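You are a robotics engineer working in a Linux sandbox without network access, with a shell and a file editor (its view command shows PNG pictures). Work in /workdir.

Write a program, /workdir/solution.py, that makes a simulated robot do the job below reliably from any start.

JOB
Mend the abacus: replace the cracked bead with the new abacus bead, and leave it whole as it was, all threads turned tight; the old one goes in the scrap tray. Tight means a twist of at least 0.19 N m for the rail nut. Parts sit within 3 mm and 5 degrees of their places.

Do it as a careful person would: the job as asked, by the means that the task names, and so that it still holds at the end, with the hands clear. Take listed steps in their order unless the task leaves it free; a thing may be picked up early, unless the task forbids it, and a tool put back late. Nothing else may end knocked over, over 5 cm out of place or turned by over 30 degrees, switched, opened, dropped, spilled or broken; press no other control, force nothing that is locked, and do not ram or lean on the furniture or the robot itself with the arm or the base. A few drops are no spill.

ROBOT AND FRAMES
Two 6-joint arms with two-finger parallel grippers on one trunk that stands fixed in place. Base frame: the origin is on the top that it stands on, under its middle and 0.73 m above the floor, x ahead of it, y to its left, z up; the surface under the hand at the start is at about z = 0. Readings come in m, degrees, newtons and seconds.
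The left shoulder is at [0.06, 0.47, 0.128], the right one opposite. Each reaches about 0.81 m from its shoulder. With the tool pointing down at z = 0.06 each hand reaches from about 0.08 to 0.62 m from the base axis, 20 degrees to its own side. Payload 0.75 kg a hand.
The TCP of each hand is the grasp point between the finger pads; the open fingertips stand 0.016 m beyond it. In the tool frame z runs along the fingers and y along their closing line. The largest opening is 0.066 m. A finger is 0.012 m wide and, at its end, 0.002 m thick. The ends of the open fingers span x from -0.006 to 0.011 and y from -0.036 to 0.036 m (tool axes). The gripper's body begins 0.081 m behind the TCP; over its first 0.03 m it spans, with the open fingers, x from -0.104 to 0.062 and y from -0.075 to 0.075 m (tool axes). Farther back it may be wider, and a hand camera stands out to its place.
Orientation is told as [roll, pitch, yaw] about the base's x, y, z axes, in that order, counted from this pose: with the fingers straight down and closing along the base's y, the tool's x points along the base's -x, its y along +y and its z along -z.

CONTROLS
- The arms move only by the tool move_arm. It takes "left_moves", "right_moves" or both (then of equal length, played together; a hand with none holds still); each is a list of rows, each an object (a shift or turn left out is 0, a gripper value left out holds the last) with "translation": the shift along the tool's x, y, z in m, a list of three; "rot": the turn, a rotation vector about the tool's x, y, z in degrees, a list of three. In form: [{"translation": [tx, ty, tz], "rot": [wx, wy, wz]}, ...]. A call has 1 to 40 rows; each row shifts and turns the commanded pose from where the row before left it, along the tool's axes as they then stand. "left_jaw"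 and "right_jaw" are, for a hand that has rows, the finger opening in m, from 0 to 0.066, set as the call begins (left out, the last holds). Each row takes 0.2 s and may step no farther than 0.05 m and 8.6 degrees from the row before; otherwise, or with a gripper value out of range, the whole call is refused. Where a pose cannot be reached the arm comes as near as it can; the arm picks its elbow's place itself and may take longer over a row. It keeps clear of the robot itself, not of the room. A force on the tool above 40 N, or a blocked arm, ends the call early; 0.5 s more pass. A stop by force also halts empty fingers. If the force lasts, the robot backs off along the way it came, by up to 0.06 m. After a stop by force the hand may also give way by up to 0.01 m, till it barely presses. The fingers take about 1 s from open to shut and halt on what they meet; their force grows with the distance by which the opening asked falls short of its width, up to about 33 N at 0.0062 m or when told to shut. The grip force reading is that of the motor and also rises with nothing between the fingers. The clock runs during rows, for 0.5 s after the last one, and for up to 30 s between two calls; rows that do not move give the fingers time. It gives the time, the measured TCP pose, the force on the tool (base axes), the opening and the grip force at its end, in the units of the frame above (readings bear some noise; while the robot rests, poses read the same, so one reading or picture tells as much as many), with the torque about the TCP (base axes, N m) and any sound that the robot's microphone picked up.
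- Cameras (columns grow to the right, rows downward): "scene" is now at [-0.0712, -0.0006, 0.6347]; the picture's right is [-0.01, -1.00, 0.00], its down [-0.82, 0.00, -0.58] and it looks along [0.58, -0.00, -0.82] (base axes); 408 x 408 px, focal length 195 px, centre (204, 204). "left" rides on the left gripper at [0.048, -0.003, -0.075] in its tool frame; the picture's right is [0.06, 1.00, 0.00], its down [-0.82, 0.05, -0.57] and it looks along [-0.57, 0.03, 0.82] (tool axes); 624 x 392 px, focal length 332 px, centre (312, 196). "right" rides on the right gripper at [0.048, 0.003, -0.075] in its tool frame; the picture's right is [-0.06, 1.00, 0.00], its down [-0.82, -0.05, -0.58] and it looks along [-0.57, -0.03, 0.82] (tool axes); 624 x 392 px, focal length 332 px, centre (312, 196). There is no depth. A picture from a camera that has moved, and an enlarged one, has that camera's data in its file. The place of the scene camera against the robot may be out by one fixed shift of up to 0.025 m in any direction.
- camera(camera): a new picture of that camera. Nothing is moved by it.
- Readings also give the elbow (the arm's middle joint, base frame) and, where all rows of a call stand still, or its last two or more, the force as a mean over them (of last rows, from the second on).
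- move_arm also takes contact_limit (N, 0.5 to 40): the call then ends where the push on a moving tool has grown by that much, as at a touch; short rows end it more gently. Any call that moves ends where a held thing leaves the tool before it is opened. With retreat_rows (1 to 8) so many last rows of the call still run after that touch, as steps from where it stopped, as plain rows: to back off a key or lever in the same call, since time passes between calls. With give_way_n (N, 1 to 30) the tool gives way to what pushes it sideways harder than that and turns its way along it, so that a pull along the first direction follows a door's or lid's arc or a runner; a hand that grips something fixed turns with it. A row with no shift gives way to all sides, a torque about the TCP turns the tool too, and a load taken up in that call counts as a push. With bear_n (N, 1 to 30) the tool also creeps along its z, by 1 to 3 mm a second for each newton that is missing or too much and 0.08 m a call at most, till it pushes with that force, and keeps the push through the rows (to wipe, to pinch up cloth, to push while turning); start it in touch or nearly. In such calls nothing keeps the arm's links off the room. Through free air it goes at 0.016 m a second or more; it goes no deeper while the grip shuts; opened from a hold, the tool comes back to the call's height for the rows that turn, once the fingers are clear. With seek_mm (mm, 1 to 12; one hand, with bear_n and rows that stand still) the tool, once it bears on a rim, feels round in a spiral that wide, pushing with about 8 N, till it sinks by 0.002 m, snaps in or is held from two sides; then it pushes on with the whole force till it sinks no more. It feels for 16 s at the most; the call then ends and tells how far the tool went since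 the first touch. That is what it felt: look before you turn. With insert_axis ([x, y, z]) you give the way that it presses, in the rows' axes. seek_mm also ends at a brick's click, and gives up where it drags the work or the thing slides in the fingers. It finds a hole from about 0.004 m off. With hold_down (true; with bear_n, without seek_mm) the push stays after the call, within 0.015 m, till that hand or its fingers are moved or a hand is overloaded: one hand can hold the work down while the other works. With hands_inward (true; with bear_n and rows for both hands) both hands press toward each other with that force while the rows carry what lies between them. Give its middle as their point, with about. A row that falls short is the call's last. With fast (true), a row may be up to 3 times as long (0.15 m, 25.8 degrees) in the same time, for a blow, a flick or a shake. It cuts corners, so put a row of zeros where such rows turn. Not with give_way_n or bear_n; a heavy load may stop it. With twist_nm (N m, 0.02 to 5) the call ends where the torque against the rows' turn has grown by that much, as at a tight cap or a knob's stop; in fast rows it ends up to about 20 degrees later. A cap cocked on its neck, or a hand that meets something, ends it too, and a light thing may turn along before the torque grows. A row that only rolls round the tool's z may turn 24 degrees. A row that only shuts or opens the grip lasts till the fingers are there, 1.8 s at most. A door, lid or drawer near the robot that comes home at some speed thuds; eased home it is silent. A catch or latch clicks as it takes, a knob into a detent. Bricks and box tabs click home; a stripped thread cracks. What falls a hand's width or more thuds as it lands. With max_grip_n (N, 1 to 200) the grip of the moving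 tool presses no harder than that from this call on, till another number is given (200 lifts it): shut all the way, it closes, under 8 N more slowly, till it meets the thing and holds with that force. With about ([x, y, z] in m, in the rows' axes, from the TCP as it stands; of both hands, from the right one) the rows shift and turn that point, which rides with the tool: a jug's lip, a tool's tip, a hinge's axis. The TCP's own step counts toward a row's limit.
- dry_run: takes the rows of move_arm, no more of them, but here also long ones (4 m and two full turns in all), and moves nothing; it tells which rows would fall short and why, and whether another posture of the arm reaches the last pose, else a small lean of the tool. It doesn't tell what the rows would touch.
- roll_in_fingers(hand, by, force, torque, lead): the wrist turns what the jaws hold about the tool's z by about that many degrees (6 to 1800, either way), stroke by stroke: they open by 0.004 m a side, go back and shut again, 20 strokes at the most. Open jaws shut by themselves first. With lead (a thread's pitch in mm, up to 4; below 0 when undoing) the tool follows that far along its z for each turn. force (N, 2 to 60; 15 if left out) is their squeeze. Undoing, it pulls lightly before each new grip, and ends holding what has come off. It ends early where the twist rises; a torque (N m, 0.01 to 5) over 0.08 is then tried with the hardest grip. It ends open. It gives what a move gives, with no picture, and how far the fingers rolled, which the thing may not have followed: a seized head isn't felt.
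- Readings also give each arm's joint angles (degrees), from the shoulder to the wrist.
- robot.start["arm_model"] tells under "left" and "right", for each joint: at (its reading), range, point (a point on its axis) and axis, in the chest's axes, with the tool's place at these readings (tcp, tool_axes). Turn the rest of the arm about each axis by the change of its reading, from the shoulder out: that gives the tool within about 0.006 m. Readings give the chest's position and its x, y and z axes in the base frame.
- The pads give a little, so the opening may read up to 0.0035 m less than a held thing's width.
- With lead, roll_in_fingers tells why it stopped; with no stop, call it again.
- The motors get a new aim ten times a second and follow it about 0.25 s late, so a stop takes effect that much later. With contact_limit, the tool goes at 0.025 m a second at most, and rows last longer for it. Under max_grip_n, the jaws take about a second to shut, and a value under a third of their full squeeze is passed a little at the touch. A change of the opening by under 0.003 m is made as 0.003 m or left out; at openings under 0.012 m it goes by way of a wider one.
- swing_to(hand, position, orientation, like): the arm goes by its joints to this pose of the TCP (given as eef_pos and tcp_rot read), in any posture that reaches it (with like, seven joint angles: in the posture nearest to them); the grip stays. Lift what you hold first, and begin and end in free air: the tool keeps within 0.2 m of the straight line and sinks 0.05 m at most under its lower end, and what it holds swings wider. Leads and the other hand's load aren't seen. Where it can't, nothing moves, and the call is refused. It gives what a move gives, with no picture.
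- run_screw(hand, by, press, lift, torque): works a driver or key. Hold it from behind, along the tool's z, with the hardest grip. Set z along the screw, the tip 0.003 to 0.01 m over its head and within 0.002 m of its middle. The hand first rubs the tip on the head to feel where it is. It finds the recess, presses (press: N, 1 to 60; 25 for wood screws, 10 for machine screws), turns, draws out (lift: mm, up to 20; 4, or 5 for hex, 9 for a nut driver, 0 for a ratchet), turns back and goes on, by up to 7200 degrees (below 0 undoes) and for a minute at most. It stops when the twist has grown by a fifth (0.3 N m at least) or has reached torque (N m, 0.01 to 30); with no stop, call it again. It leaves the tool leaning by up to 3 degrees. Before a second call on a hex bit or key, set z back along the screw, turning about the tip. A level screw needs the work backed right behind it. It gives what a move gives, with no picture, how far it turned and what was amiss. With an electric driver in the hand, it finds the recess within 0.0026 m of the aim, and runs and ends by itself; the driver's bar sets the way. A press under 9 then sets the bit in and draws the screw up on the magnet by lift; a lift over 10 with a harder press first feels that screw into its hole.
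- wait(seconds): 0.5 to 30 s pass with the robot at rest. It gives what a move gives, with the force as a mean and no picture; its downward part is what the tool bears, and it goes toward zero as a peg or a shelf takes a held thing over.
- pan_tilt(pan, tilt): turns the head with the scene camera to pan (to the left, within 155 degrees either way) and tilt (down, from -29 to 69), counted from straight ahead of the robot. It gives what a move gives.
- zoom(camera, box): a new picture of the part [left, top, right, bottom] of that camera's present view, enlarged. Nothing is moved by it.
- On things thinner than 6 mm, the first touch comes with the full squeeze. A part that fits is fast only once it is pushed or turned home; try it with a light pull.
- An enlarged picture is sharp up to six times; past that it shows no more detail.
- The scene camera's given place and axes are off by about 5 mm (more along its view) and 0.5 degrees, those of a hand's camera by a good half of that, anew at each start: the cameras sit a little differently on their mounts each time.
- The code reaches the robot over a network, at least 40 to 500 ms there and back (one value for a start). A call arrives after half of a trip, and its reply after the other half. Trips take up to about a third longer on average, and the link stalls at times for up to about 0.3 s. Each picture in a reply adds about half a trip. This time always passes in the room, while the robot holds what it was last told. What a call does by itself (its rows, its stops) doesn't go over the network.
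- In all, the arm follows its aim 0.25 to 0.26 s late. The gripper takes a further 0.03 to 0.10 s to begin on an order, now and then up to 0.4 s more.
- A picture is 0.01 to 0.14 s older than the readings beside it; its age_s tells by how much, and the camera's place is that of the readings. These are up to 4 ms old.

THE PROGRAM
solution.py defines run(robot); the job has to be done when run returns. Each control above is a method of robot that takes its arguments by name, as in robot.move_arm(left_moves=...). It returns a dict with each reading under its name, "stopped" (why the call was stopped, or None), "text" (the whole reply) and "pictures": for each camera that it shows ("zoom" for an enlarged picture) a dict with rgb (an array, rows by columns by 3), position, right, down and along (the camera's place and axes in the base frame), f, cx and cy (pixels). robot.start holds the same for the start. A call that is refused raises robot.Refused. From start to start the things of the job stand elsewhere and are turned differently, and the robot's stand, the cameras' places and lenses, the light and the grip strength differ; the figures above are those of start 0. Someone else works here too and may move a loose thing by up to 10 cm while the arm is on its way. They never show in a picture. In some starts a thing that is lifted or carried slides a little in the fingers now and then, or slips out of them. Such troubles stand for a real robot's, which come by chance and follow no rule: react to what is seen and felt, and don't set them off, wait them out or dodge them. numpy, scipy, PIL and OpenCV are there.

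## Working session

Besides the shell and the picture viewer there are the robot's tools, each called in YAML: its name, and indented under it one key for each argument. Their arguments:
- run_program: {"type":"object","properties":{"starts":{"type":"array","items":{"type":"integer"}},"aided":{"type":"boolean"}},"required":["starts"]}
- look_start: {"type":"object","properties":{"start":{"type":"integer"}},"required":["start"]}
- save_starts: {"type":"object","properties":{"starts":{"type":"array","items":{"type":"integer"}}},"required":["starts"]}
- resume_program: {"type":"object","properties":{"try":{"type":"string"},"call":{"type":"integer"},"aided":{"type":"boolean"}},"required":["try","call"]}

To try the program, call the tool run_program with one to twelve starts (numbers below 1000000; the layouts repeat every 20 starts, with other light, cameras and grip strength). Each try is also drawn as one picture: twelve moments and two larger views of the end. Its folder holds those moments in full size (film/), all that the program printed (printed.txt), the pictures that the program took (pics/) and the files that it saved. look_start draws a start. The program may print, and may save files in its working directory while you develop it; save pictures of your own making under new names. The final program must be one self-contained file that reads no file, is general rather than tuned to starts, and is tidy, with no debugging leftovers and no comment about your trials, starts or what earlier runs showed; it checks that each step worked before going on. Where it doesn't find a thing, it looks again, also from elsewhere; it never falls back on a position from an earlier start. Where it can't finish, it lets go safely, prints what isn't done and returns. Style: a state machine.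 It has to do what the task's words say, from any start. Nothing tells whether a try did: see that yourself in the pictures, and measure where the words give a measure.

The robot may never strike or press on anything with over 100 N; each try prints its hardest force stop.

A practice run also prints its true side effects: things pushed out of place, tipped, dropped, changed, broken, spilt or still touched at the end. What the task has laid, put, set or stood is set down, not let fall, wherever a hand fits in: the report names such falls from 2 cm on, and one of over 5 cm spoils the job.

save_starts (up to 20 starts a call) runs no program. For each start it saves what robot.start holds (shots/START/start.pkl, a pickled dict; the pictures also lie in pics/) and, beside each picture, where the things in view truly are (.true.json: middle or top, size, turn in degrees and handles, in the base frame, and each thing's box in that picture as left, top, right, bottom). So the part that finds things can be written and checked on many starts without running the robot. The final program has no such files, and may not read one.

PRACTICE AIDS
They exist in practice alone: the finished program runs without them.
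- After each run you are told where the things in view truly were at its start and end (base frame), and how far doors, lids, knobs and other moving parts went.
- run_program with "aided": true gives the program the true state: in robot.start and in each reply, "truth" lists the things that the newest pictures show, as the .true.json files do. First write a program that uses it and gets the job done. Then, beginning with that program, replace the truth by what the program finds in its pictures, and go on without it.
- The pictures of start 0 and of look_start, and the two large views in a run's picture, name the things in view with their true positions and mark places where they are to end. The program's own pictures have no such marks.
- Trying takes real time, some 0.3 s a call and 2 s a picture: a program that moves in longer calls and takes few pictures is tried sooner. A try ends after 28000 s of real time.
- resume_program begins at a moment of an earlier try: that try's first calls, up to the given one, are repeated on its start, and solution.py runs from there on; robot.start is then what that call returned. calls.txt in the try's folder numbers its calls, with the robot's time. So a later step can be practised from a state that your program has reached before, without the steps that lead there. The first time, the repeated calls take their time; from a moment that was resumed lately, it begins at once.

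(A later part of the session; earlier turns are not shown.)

```bash
cd /workdir; ls; wc -l src/*; cat src/g_job.py
```

```text
__pycache__
build.sh
lg.sh
mont.py
mv.py
old
pics
runs
shots
solution.py
src
st.sh
start0
tmp
vv.sh
    68 src/a_geom.py
   361 src/b_vision.py
   400 src/c_arm.py
   119 src/d_room.py
   310 src/e_eyes.py
   162 src/f_plan.py
   622 src/g_job.py
    47 src/x_drop.py
    46 src/x_drop2.py
    15 src/x_dry.py
   124 src/x_insert.py
    36 src/x_jit.py
    61 src/x_tight.py
   100 src/z_debug.py
  2471 total


# ---------------------------------------------------------------- the job
TIGHT = .36         # N m; the job asks for 0.19 at least, and the wrist's friction adds to the reading
LIGHT_GRIP = 9      # N; leaves a loose nut free to find its thread
NUT_JAW = .037
LEAD = .001 / (2 * np.pi)
FREE = .0053        # the rise at which a nut comes off its thread
MOST_TRIES = 30


class Job:
    """A state machine. Each state is a method that returns the next one; `choose` picks the next step from where the parts are."""

    def __init__(self, robot):
        self.robot, self.belief = robot, Belief()
        self.arms = [Arm(robot, hand, self.belief) for hand in HANDS]
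        self.room = Room(self.belief, [arm.chain.shoulder for arm in self.arms])
        self.eyes = Eyes(robot, self.belief, self.room)
        self.plan = Planner(self.arms, self.eyes, self.room)
        self.arm = self.worker = self.part = self.cracked = self.trouble = None
        self.calibrated, self.removal, self.assembly, self.stops = [], [], [], 0

    def run(self):
        state = self.survey
        while state:
            try:
                state = state()
            except (Stopped, self.robot.Refused) as stop:
                self.stops += 1
                if self.stops < 30:
                    state = self.recover
                else:
                    state = self.fail(f'the arms keep stopping ({stop})') if self.stops < 33 else self.report

    def fail(self, trouble):
        self.trouble = self.trouble or trouble
        return self.finish

    # ------------------------------------------------------------ moves and looks that several states share
    def travel(self, T, jaw=None):
        arm = self.arm
        off = lambda: np.linalg.norm(arm.miss(arm.within_reach(T))[0][:3])
        arm.follow(self.plan.route(arm, T), jaw)
        if off() > .012:
            arm.set_aim()
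            arm.line(T)
            if off() > .02:
                raise Stopped('the hand did not arrive')

    @staticmethod
    def rest_pose(arm):
        return grasp_pose((.25, .42 * arm.side, .32), -.3 * arm.side)

    def use(self, arm):
        """Put this arm to work and the other out of its way."""
        if arm is not self.arm:
            if self.arm:
                self.travel(self.rest_pose(self.arm), WIDE)
            self.arm = arm
        if arm not in self.calibrated:
            self.calibrate()
        return arm

    def abacus_views(self, distance, pitches):
        return self.plan.viewpoints(self.arm, apply(self.belief.abacus, UP * .09), distance, pitches)

    def broadside_views(self):
        """Poses that show the beads from the side: the squarest from either side, then others."""
        views = self.abacus_views(.26, (.35, .15)) or self.abacus_views(.34, (.35, .15, .6))
        skew = lambda T: heading(T) - heading(self.belief.abacus)
        return sorted(views, key=lambda T: round(abs(np.cos(skew(T))) / .45))[::2]

    def calibrate(self):
        """Learn how the hand truly lies, from two unlike views of the abacus."""
        arm, used = self.arm, []
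        for distance in (.34, .27, .27, .4, .34):
            views = [T for T in self.abacus_views(distance, (-.1, .15, .4)) if all(np.cos(heading(T) - yaw) < .8 for yaw, _ in used)]
            if views and sum(seen for _, seen in used) < 2:
                self.travel(views[0], WIDE)
                pic = arm.picture()
                used.append((heading(views[0]), self.eyes.sight(arm, pic)))
                if used[-1][1]:
                    self.room.note(self.eyes.top_view(arm, pic, 0))
        if not any(seen for _, seen in used):
            raise Stopped(f'the {arm.hand} camera does not show the abacus')
        self.calibrated.append(arm)

    def sight(self, without=None):
        return self.eyes.sight(self.arm, self.arm.picture(), without)

    def resight(self):
        """Step back for a clear view of the frame, when a close one has failed."""
        self.belief.jolt()
        for T in self.broadside_views()[:3]:
            self.travel(T)
            if self.sight():
                break
        return self.choose

    def close_on(self, part, hold):
        """Shut the fingers; True if they hold the part."""
        arm = self.arm
        arm.shut()
        arm.hold = hold
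        if not arm.grips(part):
            arm.open(part.width + .014)
            return False
        arm.load, part.where = part, 'hand'
        return True

    def let_go(self, where):
        arm, part = self.arm, self.arm.load
        part.note(arm.T @ arm.hold)
        arm.load, part.where, part.sure = None, where, where == 'lying' and abs(part.tilt) < STEADY
        if where == 'lying':
            part.T[2, 3], part.tilt = 0, part.tilt * (not part.sure)
        arm.open(part.width + .014)

    def lay(self, spot):
        """Lower the load to this pose on the table, and let go."""
        arm, tool = self.arm, spot @ inv(self.arm.hold)
        tool = raised(tool, max(0, .001 - apply(tool, hand_points(0)[:, :3])[:, 2].min()))
        arm.line(raised(tool, -.002), .007, free=False)
        arm.pass_height(tool[2, 3] + .003, -1)
        self.let_go('lying')

    def squarely_held(self):
        hold, wanted = self.arm.hold, self.arm.load.hold()
        along = .02 if self.arm.load.kind == 'rail' else .005
        return angle_between(hold, wanted) < .09 and (np.abs(hold - wanted)[:3, 3] < (along, .003, .005)).all()

    def nut_tool(self, yaw):
        """The tool pose that has the nut on the wrist's axis, and the fingertips well over the rail."""
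        nut = self.part
        return level(nut.T[:2, 3], yaw, nut.home[2] + max(nut.rise, .004)) @ inv(nut.hold()) @ pose((PAD_X, 0, 0))

    def sees_nut(self):
        """Measure where the nut stands on its stud; if it is not there, it counts as lost."""
        arm, nut = self.arm, self.part
        self.belief.jolt()
        pic = arm.picture()
        self.eyes.sight(arm, pic, nut)
        nut.where = 'stud' if self.eyes.find_on_stud(arm, pic, nut) else 'lost'
        return nut.where == 'stud'

    def reach_nut(self, yaw):
        """Bring the open fingers down round the nut; False if it is not on its stud."""
        arm, nut = self.use(self.part.arm), self.part
        nut.note(self.eyes.home(nut))
        if np.linalg.norm(arm.miss(self.nut_tool(yaw))[0] * (1, 1, 1, .03, .03, .03)) > .012:
            self.travel(raised(self.nut_tool(yaw), .022), NUT_JAW)
            if not self.sees_nut():
                return False
            arm.settle(raised(self.nut_tool(yaw), .022), .002, .006, tries=3)
            arm.line(self.nut_tool(yaw), .008)
        return self.sees_nut()

    def centre_on_nut(self, yaw, across, height):
        arm, tool = self.arm, self.nut_tool(yaw)
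        if np.linalg.norm(arm.miss(arm.within_reach(tool))[0][:2]) > .011:
            raise Stopped('the fingers have strayed from the nut')
        arm.settle(tool, across, height, .03, .2, tries=4)

    def swing_open(self, yaw):
        """Swing the open fingers round the nut to this heading, with their tips kept over the rail."""
        arm = self.arm
        if arm.width < NUT_JAW - .003:
            arm.open(NUT_JAW)
        if abs(wrap(yaw - heading(arm.T))) > .2:
            self.centre_on_nut(heading(arm.T), .0035, .003)
            if not arm.pass_height(self.part.home[2] + .019, 1):
                raise Stopped('the fingertips do not rise from the rail')
            arm.roll(arm.roll_toward(yaw))

    def grip_nut(self, yaw, force=FULL_GRIP):
        """Shut the fingers at this heading; True if it is the nut that they hold."""
        self.swing_open(yaw)
        self.centre_on_nut(yaw, .001, .0015)
        self.arm.shut(force)
        self.arm.hold = self.part.hold()
        return self.arm.grips(self.part)

    def turn_nut(self, start, end, force=FULL_GRIP, push=0):
        """One stroke of the wrist, from one heading to another; the fingers stay shut. False if they missed the nut."""
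        arm = self.arm
        if not self.grip_nut(start, force):
            return False
        if push:
            arm.line(raised(arm.T, -push), free=False)
        arm.roll(arm.roll_toward(end))
        return True

    # ------------------------------------------------------------ states: getting to know the scene
    def survey(self):
        for arm in self.arms:
            arm.set_aim()
            arm.follow(arm.route(self.rest_pose(arm), .32), WIDE)
            replies = self.robot.start, self.robot.camera(camera=arm.hand)
            arm.mount = fit_mount(arm.told_mount, [Picture(reply['pictures'][arm.hand]) for reply in replies], WIDE)
        for pan, tilt in ((0, 62), (25, 55), (-25, 55), (0, 45)):
            self.robot.pan_tilt(pan=pan, tilt=tilt)
            T = self.eyes.find_abacus()
            if T is not None:
                self.worker = min(self.arms, key=lambda arm: np.linalg.norm(T[:3, 3] - arm.chain.shoulder))
                facing = np.cos(heading(T) - self.worker.chain.azimuth(T[:3, 3])) < 0
                self.belief.x[:3] = *T[:2, 3], heading(T) + np.pi * facing
                self.eyes.scan_scene()
                return self.inspect
        return self.fail('the abacus was not found')

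    def inspect(self):
        """Find the cracked bead, which has lost its lacquer, and list what has to come off to reach it."""
        arm, eyes, redness = self.use(self.worker), self.eyes, {}
        for T in self.broadside_views()[:4]:
            self.travel(T, WIDE)
            pic = arm.picture()
            if eyes.sight(arm, pic):
                redness.update(eyes.redness(arm, pic))
            order = sorted(redness, key=redness.get)
            if len(order) > 10 and redness[order[1]] - redness[order[0]] > .15:
                break
        else:
            return self.fail('no cracked bead was found')
        rod, tier = order[0]
        old, above = eyes.beads[rod, tier], [eyes.beads[rod, k] for k in TIERS if k > tier]
        self.cracked, new = Part('cracked', 'cracked bead', old.home), Part('bead', 'new bead', old.home, 'lost')
        eyes.parts = [part for part in eyes.parts if part is not old] + [self.cracked, new]
        self.removal = [*eyes.nuts, eyes.rail, *above[::-1], self.cracked]
        self.assembly = [new, *above, eyes.rail, *eyes.nuts]
        for part in eyes.parts:
            part.arm = self.worker
        for nut in eyes.nuts:
            T = eyes.home(nut, STUD_TOP) @ inv(nut.hold())
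            nut.arm = min(self.arms, key=lambda arm: np.linalg.norm(arm.overreach(T)) + .008 * (arm is not self.worker))
        return self.choose

    def due(self):
        """The part that the job goes on with, or None when all is in place."""
        if self.cracked.where == 'abacus':
            return next(part for part in self.removal if part.where in ('abacus', 'stud'))
        if self.cracked.where != 'tray':
            return self.cracked
        return next((part for part in self.assembly if part.where != 'abacus'), None)

    def choose(self):
        if not self.cracked:
            return self.inspect if self.worker else self.survey
        self.part = part = self.arm.load or next(iter(self.eyes.those('lost') + self.perched()), None) or self.due()
        if not part:
            return self.check
        part.tries += 1
        if part.tries > MOST_TRIES:
            return self.fail(f'there were too many attempts with the {part.name}')
        if part.where == 'hand':
            if part is self.cracked:
                return self.scrap
            return self.put_on if part is self.due() and self.arm is part.arm and self.squarely_held() else self.set_down
        if part.where in ('lost', 'lying'):
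            return self.search if part.where == 'lost' else self.pick_up
        if part.kind == 'nut':
            return self.unscrew if self.cracked.where == 'abacus' else self.screw_on
        return self.take_off

    def perched(self):
        """The parts that lie on top of the frame, in the way of the work."""
        return [part for part in self.eyes.those('lying') if part.T[2, 3] > .1]

    def seek(self, spots, found):
        """Look at some spots of the table, then over all of it, then into the corners left unseen, until `found` holds."""
        eyes, seen = self.eyes, np.zeros(XY.shape[:2], bool)
        wanted = self.room.in_reach & (self.room.span < .62) & ~patch(self.belief.abacus, BOARD - .02)
        for k in range(20):
            if k == len(spots):
                self.travel(self.rest_pose(self.arm))
                seen |= ndimage.binary_erosion(eyes.scan_scene(), iterations=12)
            else:
                unseen = ndimage.gaussian_filter(1. * (wanted & ~seen & (self.room.bare | ~self.room.taken)), 12)
                if unseen.max() < .06:
                    break
                xy = spots[k] if k < len(spots) else XY[np.unravel_index(unseen.argmax(), unseen.shape)]
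                seen |= np.linalg.norm(XY - xy, axis=2) < .03
                view = self.plan.table_view(xy, [self.arm] + [arm for arm in self.arms if arm is not self.arm and not self.arm.load])
                if view:
                    self.use(view[0])
                    self.travel(view[1], None if self.arm.load else WIDE)
                    seen |= ndimage.binary_erosion(eyes.scan_hand(self.arm, self.arm.picture()), iterations=7)
            if found():
                return True
        return False

    def search(self):
        """Look for a lost part: on the abacus if it was last there, then round where it was last known, then anywhere."""
        part, eyes = self.part, self.eyes
        spots, home = [] if part.T is None else [part.T[:2, 3]], eyes.home(part)[:3, 3]
        if spots and np.linalg.norm(spots[0] - home[:2]) < .06:
            arm = self.use(part.arm if part.kind == 'nut' else self.worker)
            self.belief.jolt()
            views = self.plan.viewpoints(arm, home, .19, (.3, .1))
            for T in sorted(views, key=lambda T: round(abs(np.cos(heading(T) - heading(self.belief.abacus))) / .45))[:4:2]:
                self.travel(T, WIDE)
                pic = arm.picture()
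                eyes.sight(arm, pic, part)
                eyes.find_on_abacus(arm, pic, part)
                eyes.scan_hand(arm, pic)
                if part.where != 'lost':
                    return self.choose
            spots = [apply(eyes.home(part), (0, side * .055, 0))[:2] for side in (-1, 1)]
        return self.choose if self.seek(spots, lambda: part.where != 'lost') else self.fail(f'the {part.name} was not found within reach')

    # ------------------------------------------------------------ states: taking apart
    def unscrew(self):
        nut, (look, low, high) = self.part, self.plan.stroke(self.part)
        last = high if look > low else look + np.pi      # the last stroke ends with the camera broadside
        if not self.reach_nut(look):
            return self.choose
        rise = nut.rise
        for _ in range(12):
            if rise + (last - low) * LEAD > FREE + .0005:
                break
            rise += self.turn_nut(low, high, FULL_GRIP if rise < .002 else LIGHT_GRIP) * (high - low) * LEAD
            self.swing_open(look)
            if not self.sees_nut():
                return self.choose
            rise = (rise + nut.rise) / 2
        if self.turn_nut(low, last - 1, LIGHT_GRIP):
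            self.arm.shut()
        return self.lift_nut

    def lift_nut(self):
        """Lift the nut while turning on; if the frame comes along, put it back and let go."""
        arm, nut = self.arm, self.part
        start, arm.hold = arm.T @ pose(R=rot(-UP)), inv(arm.T) @ level(nut.T[:2, 3], heading(arm.T), nut.home[2] + FREE)
        if not arm.grips(nut):
            return self.recover
        arm.load, nut.where = nut, 'hand'
        arm.line(raised(start, .011), free=False)
        arm.pass_height(start[2, 3] + .007, 1)
        seen = self.eyes.load_on_frame(arm)
        if seen is None or seen[2, 3] < nut.home[2] + FREE + .0025:
            arm.line(start, .004, free=False)
            if arm.slide_in(self.eyes.home(nut, nut.entry, heading(arm.T)) @ inv(arm.hold)):
                self.let_go('stud')
        arm.line(raised(start, .025), free=False)
        arm.pass_height(STUD_TOP + .025, 1)
        self.belief.jolt()
        return self.choose

    def take_off(self):
        part = self.part
        arm, hold = self.use(self.worker), part.hold()
        tool = lambda height=None: self.eyes.home(part, height) @ inv(hold)
        self.travel(tool(part.entry + .012), part.width + .014)
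        if not self.sight():
            return self.resight
        arm.settle(tool(part.entry + .012), .0015, .004)
        arm.line(tool())
        self.sight()
        arm.settle(tool(), .0008, .001, .012, .012)
        if self.close_on(part, hold):
            arm.line(tool(part.entry + .012), .006, free=False)
            self.eyes.gauge(arm, arm.picture())
        else:
            arm.line(tool(part.entry + .012))
            part.where, part.T = 'lost', self.eyes.home(part)
        self.belief.jolt()
        return self.choose

    # ------------------------------------------------------------ states: the table and the tray
    def set_down(self):
        arm, part, eyes = self.arm, self.part, self.eyes
        spot = self.plan.spot(arm, eyes.tray[:2, 3] if part is self.cracked and eyes.tray is not None else eyes.home(part)[:2, 3])
        if spot is None:
            return self.fail(f'there is no free spot for the {part.name}')
        self.travel(raised(spot @ inv(arm.hold), HOVER))
        pic, planned = arm.picture(), arm.hold
        eyes.gauge(arm, pic)
        view = eyes.top_view(arm, pic, 0)
        around = view.seen & patch(level(spot[:2, 3], heading(spot)), part.spine[-1, :2] + .035)
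        if (view.green[around] < .5).sum() > max(.15 * around.sum(), 25):
            self.room.bare &= ~(around & (view.green < .5))
            return self.choose
        if angle_between(planned, arm.hold) > .15:
            return self.choose
        self.lay(spot)
        arm.line(raised(arm.T, HOVER))
        if not eyes.find_lying(arm, part):
            part.where = 'lost'
        return self.choose

    def pick_up(self):
        part, eyes = self.part, self.eyes
        grasp = self.plan.grasp(part, part.T) or part.sure and self.plan.grasp(part, part.T, leeway=.03)
        if not grasp:
            return self.make_room if part.sure else self.look_closer
        (arm, grip, hold), planned = grasp, (part.T, part.tilt)
        self.use(arm)
        part.slips.append(part.T @ grip)
        self.travel(raised(part.T @ grip, HOVER), part.width + .014)
        for height in (.014, 0):
            found, moved = eyes.find_lying(arm, part), gap(part.T, planned[0])
            if not found or np.linalg.norm(moved[:3]) > .02 or abs(moved[5]) > .3 or abs(wrap(part.tilt - planned[1])) > .3:
                part.slips.pop()
                return self.choose if found else self.doubt
            tool = raised(part.T @ grip, height)
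            arm.line(tool, .007)
            arm.settle(tool, .0012 + height / 10, .0012 + height / 5, tries=4)
        held = self.close_on(part, hold)
        arm.line(raised(tool, HOVER), .008, free=False)
        if held:
            eyes.gauge(arm, arm.picture())
            part.slips.clear()
        else:
            part.sure = False
        return self.choose

    def look_closer(self):
        """A part seems to lie where it cannot be taken; see whether that is so."""
        view = self.plan.table_view(self.part.T[:2, 3], self.arms)
        if not view:
            return self.rule_out
        self.use(view[0])
        self.travel(view[1], WIDE)
        return self.choose if self.eyes.find_lying(self.arm, self.part) else self.doubt

    def doubt(self):
        """A close look has not shown the part. A rail that fails it twice may stand on edge or rest on something."""
        part = self.part
        if part.kind == 'rail' and self.eyes.doubts(part.T[:2, 3]):
            return self.shove
        self.eyes.mistakes.append(part.T[:2, 3])
        part.where = 'lost'
        return self.choose

    def make_room(self):
        """Move a neighbour that is in the way of the fingers."""
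        part = self.part
        for other in self.eyes.those('lying'):
            apart = np.linalg.norm(apply(other.T, other.spine)[:, None] - apply(part.T, part.spine), axis=2).min()
            if other is not part and apart < .044 and self.plan.grasp(other, other.T):
                self.part = other
                return self.pick_up
        return self.shove

    def shove(self):
        """Push the part with the shut fingers to where it can be gripped, and look for it there."""
        part, push = self.part, self.plan.shove(self.part)
        if not push:
            return self.rule_out
        arm, start, end, spot = push
        self.use(arm)
        self.travel(raised(start, HOVER), 0)
        arm.line(start, .007)
        arm.settle(start, .004, .002, .05, .2, tries=2)
        part.where, part.T, part.sure = 'lost', spot, False
        self.eyes.mistakes.clear()
        arm.line(end, .005, free=False)
        arm.line(raised(end, HOVER), free=False)
        return self.choose

    def rule_out(self):
        """Give up this find, and look elsewhere."""
        self.eyes.mistakes += [self.part.T[:2, 3]] * 2
        self.part.where = 'lost'
        return self.choose

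    def scrap(self):
        arm, part, eyes = self.arm, self.part, self.eyes
        if eyes.tray is None and not self.seek([], lambda: eyes.tray is not None):
            return self.fail('the scrap tray was not found')
        tool = self.plan.over_tray(arm, part, arm.hold)
        if tool is None:
            able = [other for other in self.arms if self.plan.over_tray(other, part, part.hold()) is not None]
            if not able:
                return self.fail('the scrap tray is out of reach')
            part.arm = able[0]
            return self.set_down
        self.travel(tool @ pose(-.1 * UP))
        if not eyes.sees_tray(eyes.top_view(arm, arm.picture(), TRAY_H * .7)):
            last, eyes.tray = eyes.tray[:2, 3], None
            return self.choose if self.seek([last], lambda: eyes.tray is not None) else self.fail('the scrap tray was not found')
        arm.line(raised(tool, .035))
        arm.settle(raised(tool, .035), .003, .003, tries=2)
        arm.line(tool, .007, free=False)
        self.let_go('tray')
        arm.line(raised(tool, .06), jaw=.04)
        arm.open(WIDE)
        if not eyes.in_tray(eyes.top_view(arm, arm.picture(), .012)):
            part.where = 'lost'
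        return self.choose

    # ------------------------------------------------------------ states: putting together
    def put_on(self):
        arm, part, eyes = self.arm, self.part, self.eyes
        yaw = self.plan.stroke(part)[0] if part.kind == 'nut' else None
        tool = lambda height, shift=(0, 0, 0): eyes.home(part, height, yaw) @ pose(shift) @ inv(arm.hold)
        toward_arm = np.sign(apply(inv(self.belief.abacus), arm.chain.shoulder)[1])
        aside = (0, .032 * toward_arm, 0) if part.kind == 'rail' else (.015, 0, 0)
        if np.linalg.norm(arm.miss(tool(part.entry))[0][:2]) > .01:
            self.travel(tool(part.entry + .016, aside))
        else:
            arm.line(tool(part.entry + .016, aside))
        pic = arm.picture()
        if not eyes.gauge(arm, pic) or not self.squarely_held():
            return self.set_down
        if not eyes.sight(arm, pic):
            return self.resight
        arm.line(tool(part.entry + .009))
        if not eyes.gauge(arm, arm.picture()) or not self.squarely_held():
            return self.set_down
        if part.kind == 'rail':
            arm.settle(tool(part.entry + .004), .0006, .0015, .012, .003, tries=8)
        else:
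            arm.settle(tool(part.entry + .004), .001, .0015, .02, .1, tries=3)
        arm.line(tool(part.entry - .004), .003, free=False)
        self.belief.jolt()
        seat = part.home[2] + {'nut': FREE, 'rail': 0}.get(part.kind, .004)
        if arm.slide_in(tool(part.entry)) and self.has_sunk(part.entry - .002):
            arm.line(tool(seat - .002), .005, free=False)
            arm.pass_height(tool(seat + (.0015 if part.kind == 'rail' else .003))[2, 3], -1)
            if self.has_sunk(seat + (.002 if part.kind == 'rail' else .004)):
                part.rise = FREE * (part.kind == 'nut')
                self.let_go('stud' if part.kind == 'nut' else 'abacus')
                arm.line(self.nut_tool(yaw) if part.kind == 'nut' else raised(arm.T, part.entry + .012 - part.home[2]))
                return self.choose
        arm.line(tool(part.entry + .012), .005, free=False)
        part.misses += 1
        return self.choose if part.misses % 3 else self.set_down

    def has_sunk(self, height):
        """Whether the load is round its rod or studs, and all of it lower than this."""
        part = self.part
        seen = self.eyes.load_on_frame(self.arm)
        if seen is None:
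            seen = inv(self.belief.abacus) @ self.arm.T @ self.arm.hold
        return apply(seen, part.spine)[:, 2].max() < height and np.linalg.norm((seen[:3, 3] - part.home)[:2]) < .004

    def screw_on(self):
        """Run the nut down with a light grip till it is about a turn from its seat."""
        nut, (look, low, high) = self.part, self.plan.stroke(self.part)
        if not self.reach_nut(look):
            return self.choose
        for _ in range(10):
            if nut.rise < .001:
                return self.tighten
            self.turn_nut(high, low, LIGHT_GRIP, push=.002 * (nut.rise > FREE - .0008))
            self.swing_open(look)
            if not self.sees_nut():
                break
        return self.choose

    def tighten(self):
        """Turn the nut on with the hardest grip till it holds against the twist, and see that it sits on the rail."""
        arm, nut, (look, low, high) = self.arm, self.part, self.plan.stroke(self.part)
        twists = [0]
        for _ in range(6):
            if self.grip_nut(high):
                twists.append(arm.wring(arm.roll_toward(low), TIGHT, max(twists) > TIGHT / 3))
            self.swing_open(look)
            if not self.sees_nut() or nut.rise > .002:
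                break
            if max(twists) > TIGHT or sum(twist > .78 * TIGHT for twist in twists) > 2:      # fingers with a weak grip slip sooner
                nut.where, nut.rise = 'abacus', 0
                break
        return self.choose

    # ------------------------------------------------------------ states: trouble and the end
    def recover(self):
        """After a stop: see whether the load is still there, and back off upward."""
        for arm in self.arms:
            arm.read(self.robot.wait(seconds=.5))
        arm = self.arm
        if arm:
            if arm.load and not arm.grips(arm.load):
                self.let_go('lost')
            elif not arm.load and self.part:
                arm.open(max(arm.width, self.part.width + .014))
            on_frame = np.abs(apply(inv(self.belief.abacus), arm.T[:3, 3])[1]) < .02
            if arm.load and arm.load.kind == 'nut' and on_frame and self.cracked.where == 'abacus' and arm.T[2, 3] < STUD_TOP + .019:
                self.let_go('stud')
            height = max(arm.T[2, 3] + .03, .21 * on_frame)
            arm.line(raised(arm.T, height - arm.T[2, 3]), free=False)
            arm.pass_height(height - .008, 1)
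            arm.set_aim()
        self.belief.jolt()
        return self.finish if self.trouble else self.choose

    def check(self):
        """Look the abacus over: no bead may be pale or missing."""
        arm, eyes = self.use(self.worker), self.eyes
        for T in self.broadside_views()[:4]:
            self.travel(T, WIDE)
            pic = arm.picture()
            redness = eyes.redness(arm, pic) if eyes.sight(arm, pic) else {}
            if len(redness) > 15 and min(redness.values()) > .7 * np.median(list(redness.values())):
                return self.finish
        return self.fail('the beads do not all show at their places')

    def finish(self):
        """Put down anything still held, and take the hand out of the way."""
        arm = self.arm
        if arm and arm.load:
            arm.load.arm = arm
            spot = self.plan.spot(arm, arm.T[:2, 3])
            if spot is not None:
                self.travel(raised(spot @ inv(arm.hold), HOVER))
                self.lay(spot)
        if arm:
            self.travel(self.rest_pose(arm))
        return self.report

    def report(self):
        if self.trouble:
            undone = [f'the {part.name} is not in its place' for part in self.assembly if part.where != 'abacus']
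            undone += ['the cracked bead is not in the scrap tray'] * (not self.cracked or self.cracked.where != 'tray')
            print('; '.join([f'Not done: {self.trouble}'] + undone) + '.')
        else:
            print('The abacus is mended, its nuts are tight, and the cracked bead is in the scrap tray.')


def run(robot):
    Job(robot).run()
```

```bash
cd /workdir; cat src/f_plan.py; cat src/z_debug.py; cat tmp/plan2.py
```

```text
# ---------------------------------------------------------------- choosing poses
YAWS = np.radians(np.arange(0, 360, 15))
HOVER = .04
PITCH = np.radians([-37, 42])      # how far the hand can pitch with its fingertips at the table
PITCHES = np.r_[np.radians(np.arange(-30, 31, 10)), PITCH]
STEADY = .45                       # a part that is let go with less lean than this stands upright


class Planner:
    """Chooses routes, viewpoints, grasps and free spots that the arms can reach with room to spare."""

    def __init__(self, arms, eyes, room):
        self.arms, self.eyes, self.room = arms, eyes, room

    def margins(self, arm, tools, layers, opening):
        """The clearance of each tool pose, or -1 where it is out of reach."""
        tools = np.array(tools)
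        reached, margins = arm.reaches(tools), np.full(len(tools), -1.)
        if reached.any():
            margins[reached] = self.room.clearance(arm, tools[reached], layers, opening)
        return margins

    def route(self, arm, T):
        """The lowest route to T that keeps clear of everything."""
        layers = self.room.layers(self.eyes.low_things())
        for height in (.06, .12, .215, .31):
            way = arm.route(T, height)
            across = [arm.within_reach(raised(arm.T, max(0, height - arm.T[2, 3])))] + [W for W in way if W[2, 3] > height - 1e-3]
            if self.room.clearance(arm, across, layers, arm.width).min() > .012:
                break
        return way

    def viewpoints(self, arm, target, distance, pitches):
        """Tool poses from which the camera has the target in plain view, the nearest first."""
        tools = [grasp_pose((0, 0, 0), yaw, pitch) for yaw in YAWS for pitch in pitches]
        ray = unit(np.array([-.19 if arm.load else -.39, 0, 1]))
        tools = [pose(target - apply(T, arm.mount[:3, 3] + distance * ray)) @ T for T in tools]
        margins = self.margins(arm, tools, self.room.layers(self.eyes.low_things()), WIDE)
        now, roll = arm.T, arm.chain.roll_at
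        return sorted((T for T, margin in zip(tools, margins) if margin > .025),
                      key=lambda T: np.linalg.norm((T - now)[:3, 3]) + .1 * abs(roll(T) - roll(now)))

    def table_view(self, xy, arms):
        """An arm and a pose from which it sees this spot of the table past the abacus, or None."""
        target, abacus = np.r_[xy, .015], inv(self.eyes.belief.abacus)
        for pitches, distance in (((-.3, -.1), .3), ((-.3, -.1, .15), .38), ((.15, .4), .38)):
            for arm in arms:
                for T in self.viewpoints(arm, target, distance, pitches):
                    eye, spot = apply(abacus @ T, arm.mount[:3, 3]), apply(abacus, target)
                    if self.eyes.bulk.cast(eye, unit(spot - eye)[None])[0][0] > np.linalg.norm(spot - eye):
                        return arm, T
        return None

    def grasp(self, part, spot, leeway=0):
        """For a part that lies on this spot: the arm, the tool's pose against the spot and the part's pose in the fingers, or None."""
        under, floor, options = cells(spot[:3, 3]), spot[2, 3], []
        layers = [(floor - .006 if away[under] == 0 and height < floor + .025 else height, away)
                  for height, away in self.room.layers(self.eyes.low_things(part), leeway) if height > .01]
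        lowest = MIDDLE[2] + .005 * (floor == 0 and patch(self.eyes.belief.abacus, BOARD + .022, spot[:2, 3]))
        for yaw, shift in product((0, np.pi), (0, -.04, .04, -.08, .08)) if part.kind == 'rail' else product(YAWS, [0]):
            crosswise = not part.round and abs(np.sin(yaw)) > .1      # such a grip only serves to move the part to a better spot
            tilt = np.pi * round(part.tilt / np.pi) if part.round else part.tilt * np.sign(np.cos(yaw))
            lie = level((0, 0), yaw) @ part.lie(tilt)
            grips = [pose((shift, 0, max(0, lowest + .004 * abs(np.sin(pitch)) - part.height(tilt)))) @ lie @ inv(part.hold(pitch + tilt))
                     for pitch in PITCHES]
            lie = part.lie(part.tilt) if crosswise else lie
            askew = np.abs(wrap(PITCHES + tilt))
            for arm in self.arms:
                tools = spot @ np.array(grips)
                margins = self.margins(arm, tools, layers, part.width + .014)
                costs = 7 * (arm is not part.arm) + 2 * (askew > .08) + (2 + 6 * (askew > .8)) * askew
                costs += 200 * np.maximum(.02 - margins, 0) + 800 * np.maximum(.008 - margins, 0)
                if crosswise:
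                    costs = 30 + 2 * abs(np.sin(2 * yaw)) + 2 * np.abs(PITCHES) + 400 * np.maximum(.02 - margins, 0)
                costs += yaw / np.pi + 120 * abs(shift) if part.kind == 'rail' else .2 * np.abs(arm.chain.roll_at(tools))
                costs += 3 * sum((np.abs(tools - T) < (.3, .3, .3, .02)).all((1, 2)) for T in part.slips)
                options += [(cost, arm, grip, inv(grip) @ lie) for cost, grip, margin in zip(costs, grips, margins) if margin > .002]
        return min(options, key=lambda option: option[0])[1:] if options else None

    def shove(self, part):
        """A push of the shut fingers that takes a part to where it can be gripped: the arm, the two tool poses and the new spot, or None."""
        eyes, rail, options = self.eyes, part.kind == 'rail', []
        before, during = ([layer for layer in self.room.layers(eyes.low_things(without)) if layer[0] > .01] for without in (None, part))
        turns = np.array([grasp_pose((0, 0, 0), yaw, pitch) @ pose(-.016 * UP) for yaw in YAWS for pitch in PITCHES])
        ways = [part.T[:3, :3] @ rot(UP * yaw)[:, 1] for yaw in YAWS[::12 if rail else 2]]
        for along, way, length in product((-.085, 0, .085) if rail else [0], ways, (.04, .08)):
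            point = apply(part.T, (along, 0, 0))
            path = [point + way * reach for reach in (-.032, length / 2 - .022, length - .018)]
            height = .003 + max(part.T[2, 3], *(eyes.floor(p[:2]) for p in path))
            tools = [level(p, 0, height) @ turns for p in path]
            middle = point + way * length * (.4 if along else 1) - along * part.T[:3, 0]
            spot = level(middle, heading(part.T) + np.sign(along) * np.arctan(length / .15) * (way @ part.T[:3, 1]), eyes.floor(middle[:2]))
            for arm in self.arms:
                margins = np.min([self.margins(arm, T, layers, 0) for T, layers in zip(tools, (before, during, during))], 0)
                costs = 100 * np.maximum(.02 - margins, 0) + np.tile(np.abs(PITCHES), len(YAWS)) + 5 * (margins < .002)
                k = costs.argmin()
                if margins[k] > .002:
                    options.append((costs[k] - 10 * length, arm, tools[0][k], tools[2][k], spot))
        return next((option[1:] for option in sorted(options, key=lambda option: option[0]) if self.grasp(part, option[4])), None)

    @staticmethod
    def landings(arm):
        """The leans with which the load may be put down: upright if the hand can pitch that far, or else on its side."""
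        if arm.crosswise:
            return [arm.load.tilt]
        askew = np.arctan2(-arm.hold[0, 2], -arm.hold[2, 2])
        tilt = askew - np.clip(askew, *PITCH)
        if abs(tilt) > STEADY:
            return [askew - np.clip(askew - np.sign(askew) * np.pi / 2, *PITCH)]
        return [tilt] + [lean for lean in (-.3, .3) if arm is not arm.load.arm and PITCH[0] < askew - lean < PITCH[1]]

    def spot(self, arm, goal):
        """A pose on the bare table for the arm's load, as near the goal as may be, from which the part's own arm can take it."""
        part, low, turns = arm.load, self.eyes.low_things(), YAWS[::2]
        layers, free = self.room.layers(low), distances(low | ~self.room.bare | patch(self.eyes.belief.abacus, BOARD))
        places = XY[::8, ::8][free[::8, ::8] > .035]
        spots = np.tile([level((0, 0), yaw) for yaw in turns], (len(places), 1, 1))
        spots[:, :2, 3] = places.repeat(len(turns), 0)

        def cramp(user, grip):
            """What it costs to have a hand in this pose against each spot."""
            margins = self.margins(user, spots @ grip, layers, part.width + .016)
            return np.where(margins > .01, 9 * np.maximum(.03 - margins, 0), np.inf)

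        tilts = self.landings(arm)
        puts = np.array([cramp(arm, part.lie(tilt) @ inv(arm.hold)) + .06 * (tilt != tilts[0]) for tilt in tilts])
        tilts = np.take(tilts, puts.argmin(0))
        if len(spots) and abs(tilts[0]) > 1:
            takes = cramp(arm, part.lie(tilts[0]) @ inv(part.hold(tilts[0] + PITCH[int(tilts[0] < 0)])))
        else:
            pitches = [0] + [-.35, .35, *PITCH] * (arm is not part.arm)
            takes = np.min([cramp(part.arm, inv(part.hold(pitch))) + .15 * (pitch != 0) for pitch in pitches], 0)
            if part.kind != 'rail':
                takes = takes.reshape(-1, len(turns)).min(1).repeat(len(turns))
        around = free[cells(np.einsum('mij,nj->mni', spots[:, :3, :3], part.spine) + spots[:, None, :3, 3])].min(1)
        spans = {user: np.linalg.norm(spots[:, :3, 3] - user.chain.shoulder, axis=1) for user in self.arms}
        shared = np.max(list(spans.values()), 0) < .65      # kept free for passing a part from arm to arm
        costs = puts.min(0) + takes + np.linalg.norm(spots[:, :2, 3] - goal, axis=1) + 5 * np.maximum(.055 - around, 0)
        costs += .04 * (spans[arm] > .56) + .04 * (spans[part.arm] > .56) + .12 * shared * (arm is part.arm)
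        costs += .02 * np.abs(arm.chain.roll_at(spots @ inv(arm.hold)) - arm.chain.roll_at(arm.T))
        usable = np.flatnonzero(np.isfinite(costs) & (around > .03))
        best = usable[costs[usable].argmin()] if len(usable) else None
        return None if best is None else spots[best] @ part.lie(tilts[best])

    def over_tray(self, arm, part, hold):
        """The tool pose that lays a part, held like this, in the middle of the tray, or None."""
        middle = UP * (TRAY_FLOOR + .002 + part.height(angle_between(hold, pose(R=DOWN))))
        tools = [arm.within_reach(self.eyes.tray @ grasp_pose(middle, yaw) @ pose(-apply(hold, MIDDLE))) for yaw in YAWS]
        margins = self.margins(arm, tools, self.room.layers(self.eyes.low_things(tray=False)), .04)
        leans = np.array([np.arccos(min(1, -T[2, 2])) for T in tools])
        costs = 3 * leans + 300 * np.maximum(.02 - margins, 0) + .5 * np.abs(np.cos(YAWS)) + .1 * np.abs(arm.chain.roll_at(np.array(tools)))
        usable = np.flatnonzero((margins > .004) & (leans < .4))
        return tools[usable[costs[usable].argmin()]] if len(usable) else None

    def stroke(self, nut):
        """The hand's heading for a broadside look at the nut, and the two ends of a wrist stroke, of which it is one."""
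        middle = nut.arm.chain.azimuth(self.eyes.home(nut)[:3, 3])
        turns = wrap(heading(self.eyes.belief.abacus) + np.array([-.5, .5]) * np.pi - middle)
        look = max((turn for turn in turns if abs(turn) < TWIST), key=abs)
        return middle + look, *sorted((middle + look, middle - np.sign(look) * TWIST))


# ================= development only: logging layer
import pickle, traceback, time as _time
np.set_printoptions(precision=2, suppress=True, linewidth=220)
_D = dict(t=0, n=0, log=None, pics=[], job=None, calls=0, recs=[])
def LOG(*a):
    if _D['log']: _D['log'].write('%6.1f ' % _D['t'] + ' '.join(str(x) for x in a) + '\n'); _D['log'].flush()
def _wrap(cls, name, after=None, before=None):
    f = getattr(cls, name)
    def g(self, *a, **k):
        if before: before(self, *a, **k)
        r = f(self, *a, **k)
        if after: after(self, r, *a, **k)
        return r
    g.__name__ = name; setattr(cls, name, g)
def _mm(v): return np.asarray(v) * 1000
def _g(d): return '%s %s' % (_mm(d[:3]), np.degrees(d[3:]))
def _flush():
    for pic in _D['pics']:
        im = np.where(pic.blind[..., None], pic.rgb * .7 + [0, 0, 50], pic.rgb).astype(np.uint8)
        for u, good in pic.marks.values():
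            for a, ok in zip(u.round().astype(int), good):
                if 0 <= a[0] < im.shape[1] and 0 <= a[1] < im.shape[0]: cv2.circle(im, tuple(a.tolist()), 1, (0, 255, 255) if ok else (255, 0, 255), -1)
        cv2.imwrite('v%03d.jpg' % pic.n, im[..., ::-1], [cv2.IMWRITE_JPEG_QUALITY, 88])
    _D['pics'] = []
def _pic(self, r, *a, **k):
    if len(_D['pics']) > 3: _flush()
    _D['n'] += 1; self.n = _D['n']; self.marks = {}; _D['pics'].append(self)
_wrap(Picture, '__init__', _pic)
def _refined(self, r, *a, **k):
    P, N, C = self.visible_edges(4)
    if len(P) >= 12:
        u = self.pic.pixels(apply(self.T, P)); o, s = self.pic.edges(u, N, C, 2)
        self.pic.marks[len(self.shape.bands) > 20] = (u, (np.abs(o) < 1.2) & (s > 3))
    LOG('      fit v%03d n%d %.2f %d' % (self.pic.n, len(self.shape.bands), self.share, self.count), _g(self.offset))
_wrap(Fit, 'refine', _refined)
_wrap(Fit, 'likeness', lambda s, r: LOG('      like %.2f' % r))
def _shot(s, r): _D['recs'].append((r.n, s.hand, r.told, s.mount, s.width, s.T, s.belief.abacus, s.hold, s.load and s.load.kind, [(p.kind, p.where, p.home, p.rise, p.T, p.tilt) for p in _D['job'].eyes.parts]))
_wrap(Arm, 'picture', _shot)
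def _read(s, r, reply):
    _D['t'] = reply.get('time_s', 0); _D['last'] = reply
    if _D['t'] > _D.get('cap', 1350): raise RuntimeError('time cap')
    if reply.get('stopped'): LOG('   STOP', reply['stopped'], 'w', s.width)
    for l in reply.get('text', '').split('\n'):
        if 'sound' in l or 'short' in l: LOG('   TEXT', l[:200])
_wrap(Arm, 'read', _read)
def _lag(s):
    lag = s.aim - s.q - s.sag(s.q) + s.bias - s._b
    return 'lag%.0f' % (1000 * np.linalg.norm(s.chain.forward(s.q)[1][:3] @ (lag - np.clip(lag, -FRICTION, FRICTION))))
def _settle0(s, T, *a, **k): s._b = s.bias; s._m = s.miss(s.within_reach(T))[0]; s._t = _D['t']
_wrap(Arm, 'settle', lambda s, r, T, *a, **k: LOG('    settle', _lag(s), '%.1fs' % (_D['t'] - s._t), _mm(s._m[:3]), '->', _g(s.miss(s.within_reach(T))[0])), _settle0)
_wrap(Arm, 'line', lambda s, r, T, *a, **k: LOG('    line', _mm(T[:3, 3]).round(), 'miss', _g(s.miss(s.within_reach(T))[0])))
_wrap(Arm, 'shut', lambda s, r, *a: LOG('    shut', a, 'w', s.width, 'z %.1f' % (1000 * s.T[2, 3])))
_wrap(Arm, 'roll', lambda s, r, a: LOG('    roll %.0f z %.1f J6 %.0f tw %.2f' % (np.degrees(a), 1000 * s.T[2, 3], np.degrees(s.q[5]), s.twist)))
_wrap(Arm, 'wring', lambda s, r, *a: LOG('    wring %.2f' % r, 'w', s.width, _mm((s.T - s._T0)[:3, 3])), lambda s, *a: setattr(s, '_T0', s.T))
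_wrap(Arm, 'slide_in', lambda s, r, T: LOG('    slide', r, '%.1fs' % (_D['t'] - s._t), _mm(s._m[:3]), '->', _g(s.miss(s.within_reach(T))[0])), _settle0)
_wrap(Arm, 'pass_height', lambda s, r, h, w: (not r) and LOG('    pass_height failed', h, w))
_wrap(Arm, 'set_aim', lambda s, r: LOG('    set_aim', np.degrees(s.bias)))
_wrap(Job, 'travel', lambda s, r, T, *a: LOG('   travel', s.arm.hand, _mm(T[:3, 3]).round(), 'yaw %.0f lean %.0f' % (np.degrees(heading(T)), np.degrees(np.arccos(min(1, -s.arm.T[2, 2])))), 'top %.0f' % (1000 * s._top), 'miss', _mm(s.arm.miss(s.arm.within_reach(T))[0][:3])))
_wrap(Planner, 'route', lambda s, r, *a: setattr(_D['job'], '_top', max(W[2, 3] for W in r)))
_wrap(Planner, 'grasp', lambda s, r, part, spot, **k: spot is part.T and LOG('    grasp', part.name, k, _mm(part.T[:3, 3]), 'tilt %.0f' % np.degrees(part.tilt), r and (r[0].hand, 'lean %.0f' % np.degrees(np.arccos(-r[1][2, 2])), _mm(r[1][:3, 3]))))
_wrap(Planner, 'shove', lambda s, r, part: LOG('    shove', r and (r[0].hand, _mm(r[1][:3, 3]), _mm(r[2][:3, 3]), 'lean %.0f' % np.degrees(np.arccos(-r[1][2, 2])), _mm(r[3][:3, 3]), '%.0f' % np.degrees(heading(r[3])))))
_wrap(Eyes, 'gauge', lambda s, r, arm, pic: LOG('    gauge', r, _g(gap(arm.hold, arm.load.hold()))))
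_wrap(Eyes, 'sight', lambda s, r, *a: LOG('    sight', r, _mm(s.belief.x[:2]), '%.2f' % np.degrees(s.belief.x[2])))
_wrap(Eyes, 'find_on_stud', lambda s, r, arm, pic, nut: LOG('    stud', r, _mm((inv(s.belief.abacus) @ nut.T)[:3, 3] - nut.home)))
_wrap(Eyes, 'find_on_abacus', lambda s, r, arm, pic, part: LOG('    on_abacus', part.where, _mm(part.T[:3, 3])))
_wrap(Eyes, 'load_on_frame', lambda s, r, arm: LOG('    on_frame', None if r is None else (_mm(r[:3, 3]), _mm(apply(r, arm.load.spine[[0, -1]])[:, 2])), 'belief', _mm((inv(s.belief.abacus) @ arm.T @ arm.hold)[:3, 3])))
_wrap(Eyes, 'find_lying', lambda s, r, arm, part: LOG('    lying', r, _mm(part.T[:3, 3]), 'yaw %.1f tilt %.0f' % (np.degrees(heading(part.T)), np.degrees(part.tilt))))
_wrap(Eyes, 'redness', lambda s, r, *a: LOG('    redness', len(r), sorted((round(float(v), 2), k) for k, v in r.items())[:3]))
_wrap(Eyes, 'scan', lambda s, r, *a: LOG('    scan v%03d tray' % _D['n'], None if s.tray is None else _mm(s.tray[:2, 3]), [(p.name, _mm(p.T[:2, 3])) for p in s.those('lying')]))
_wrap(Eyes, 'in_tray', lambda s, r, *a: LOG('    in_tray', r))
def _state(name):
    def before(s):
        if name != 'choose': LOG(name.upper(), s.part.name if s.part else '', s.arm.hand if s.arm else '')
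    _wrap(Job, name, None, before)
for _n in 'survey inspect resight search unscrew lift_nut look_closer doubt shove rule_out make_room take_off set_down pick_up scrap put_on screw_on tighten recover check finish report'.split(): _state(_n)
def _save():
    job = _D['job']; _flush()
    cv2.imwrite('room.png', np.dstack([job.room.bare * 255, job.room.taken * 255, patch(job.belief.abacus, BOARD) * 255]).astype(np.uint8)[::-1, ::-1])
    pickle.dump((_D['recs'], job.belief.x), open('log.pkl', 'wb'))
class _Spy:
    def __init__(s, r): s._r = r
    def __getattr__(s, k): return getattr(s._r, k)
    def camera(s, **k):
        r = s._r.camera(**k); t = r.get('truth') or []
        _D['truth'] = t = t.get('things', []) if isinstance(t, dict) else t
        arm = _D['job'].arm
        odd = [(x['name'][-9:], *(int(1000 * v) for v in x['centre']), x.get('tilt')) for x in t if any(k in x['name'] for k in ('bead', 'nut', 'rail')) and 'centre' in x
               and (x['centre'][2] < .024 or (x.get('tilt') or 0) > 12) and not (arm and arm.load and np.linalg.norm(arm.T[:3, 3] - x['centre']) < .03)]
        new = [o for o in odd if not any(o[0] == p[0] and np.abs(np.subtract(o[1:], p[1:])).max() < 5 for p in _D.setdefault('seen', []))]
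        _D['seen'] = _D.get('seen', []) + new
        if new: LOG('      TRUTH', new)
        return r
def run(robot):
    _D['log'] = open('log.txt', 'w'); _D['job'] = job = Job(_Spy(robot))
    try: job.run()
    except Exception: LOG(traceback.format_exc()); print(traceback.format_exc()[-700:])
    finally: _save()
    print('t %.0f stops %d' % (_D['t'], job.stops))
exec(open('tmp/t2.py').read())
import collections
class R:
    class Refused(Exception): pass
    def __init__(s, n): s.start = pickle.load(open(f'shots/{n}/start.pkl','rb'))
rng = np.random.default_rng(int(sys.argv[1])); res = collections.Counter()
for n, c in [(0,(.338,.1)),(3,(.188,.15)),(4,(.288,0)),(11,(.288,.1)),(6,(.238,.1))]:
    job = Job(R(0)); job.belief.x[:3] = *c, -np.pi/2; job.room.bare[:] = (XY[...,0] > -.03) & (XY[...,0] < .68)
    leaf = patch(level((.6,.35)), (.08,.17)); job.room.taken |= leaf; job.room.bare &= ~leaf
    eyes, plan = job.eyes, job.plan; eyes.tray = level((.3,-.2))
    w = min(job.arms, key=lambda arm: np.linalg.norm(job.belief.abacus[:3,3] - arm.chain.shoulder))
    for p in eyes.parts: p.arm = w
    for k in range(int(sys.argv[2])):
        part = [eyes.nuts[0], eyes.rail, eyes.beads[0,3], eyes.rail][k % 4]
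        while True:
            xy = eyes.home(part)[:2,3] + rng.normal(0, (.09, .05)); yaw = -np.pi/2 + rng.normal(0, .4) if part.kind == 'rail' else rng.uniform(-3,3)
            loc = np.abs(apply(inv(job.belief.abacus) @ level(xy, yaw), part.spine))
            if xy[0] > .03 and xy[0] < .5 and not ((loc[:,0] < .117+.013) & (loc[:,1] < .027+.015)).any(): break
        tilt = rng.choice([0, np.pi/2, np.pi]) if part.kind == 'nut' else rng.choice([0, 0, np.pi/2]) * (part.kind != 'rail')
        part.where, part.T, part.tilt = 'lying', level(xy, yaw, eyes.floor(xy)), tilt
        t = time.time(); g = plan.grasp(part, part.T); end = 'ok'
        if not g:
            s = plan.shove(part); end = 'shove' if s else 'none'
            print(c, part.kind, (xy*1000).round(), '%.0f' % np.degrees(yaw), end, s and (s[0].hand, (s[1][:3,3]*1000).round(), (s[2][:3,3]*1000).round(), '%.0f' % np.degrees(np.arccos(-s[1][2,2]))), '%.1fs' % (time.time()-t))
        part.where = 'abacus'; res[part.kind == 'rail', end] += 1
print(sorted(res.items()))
```

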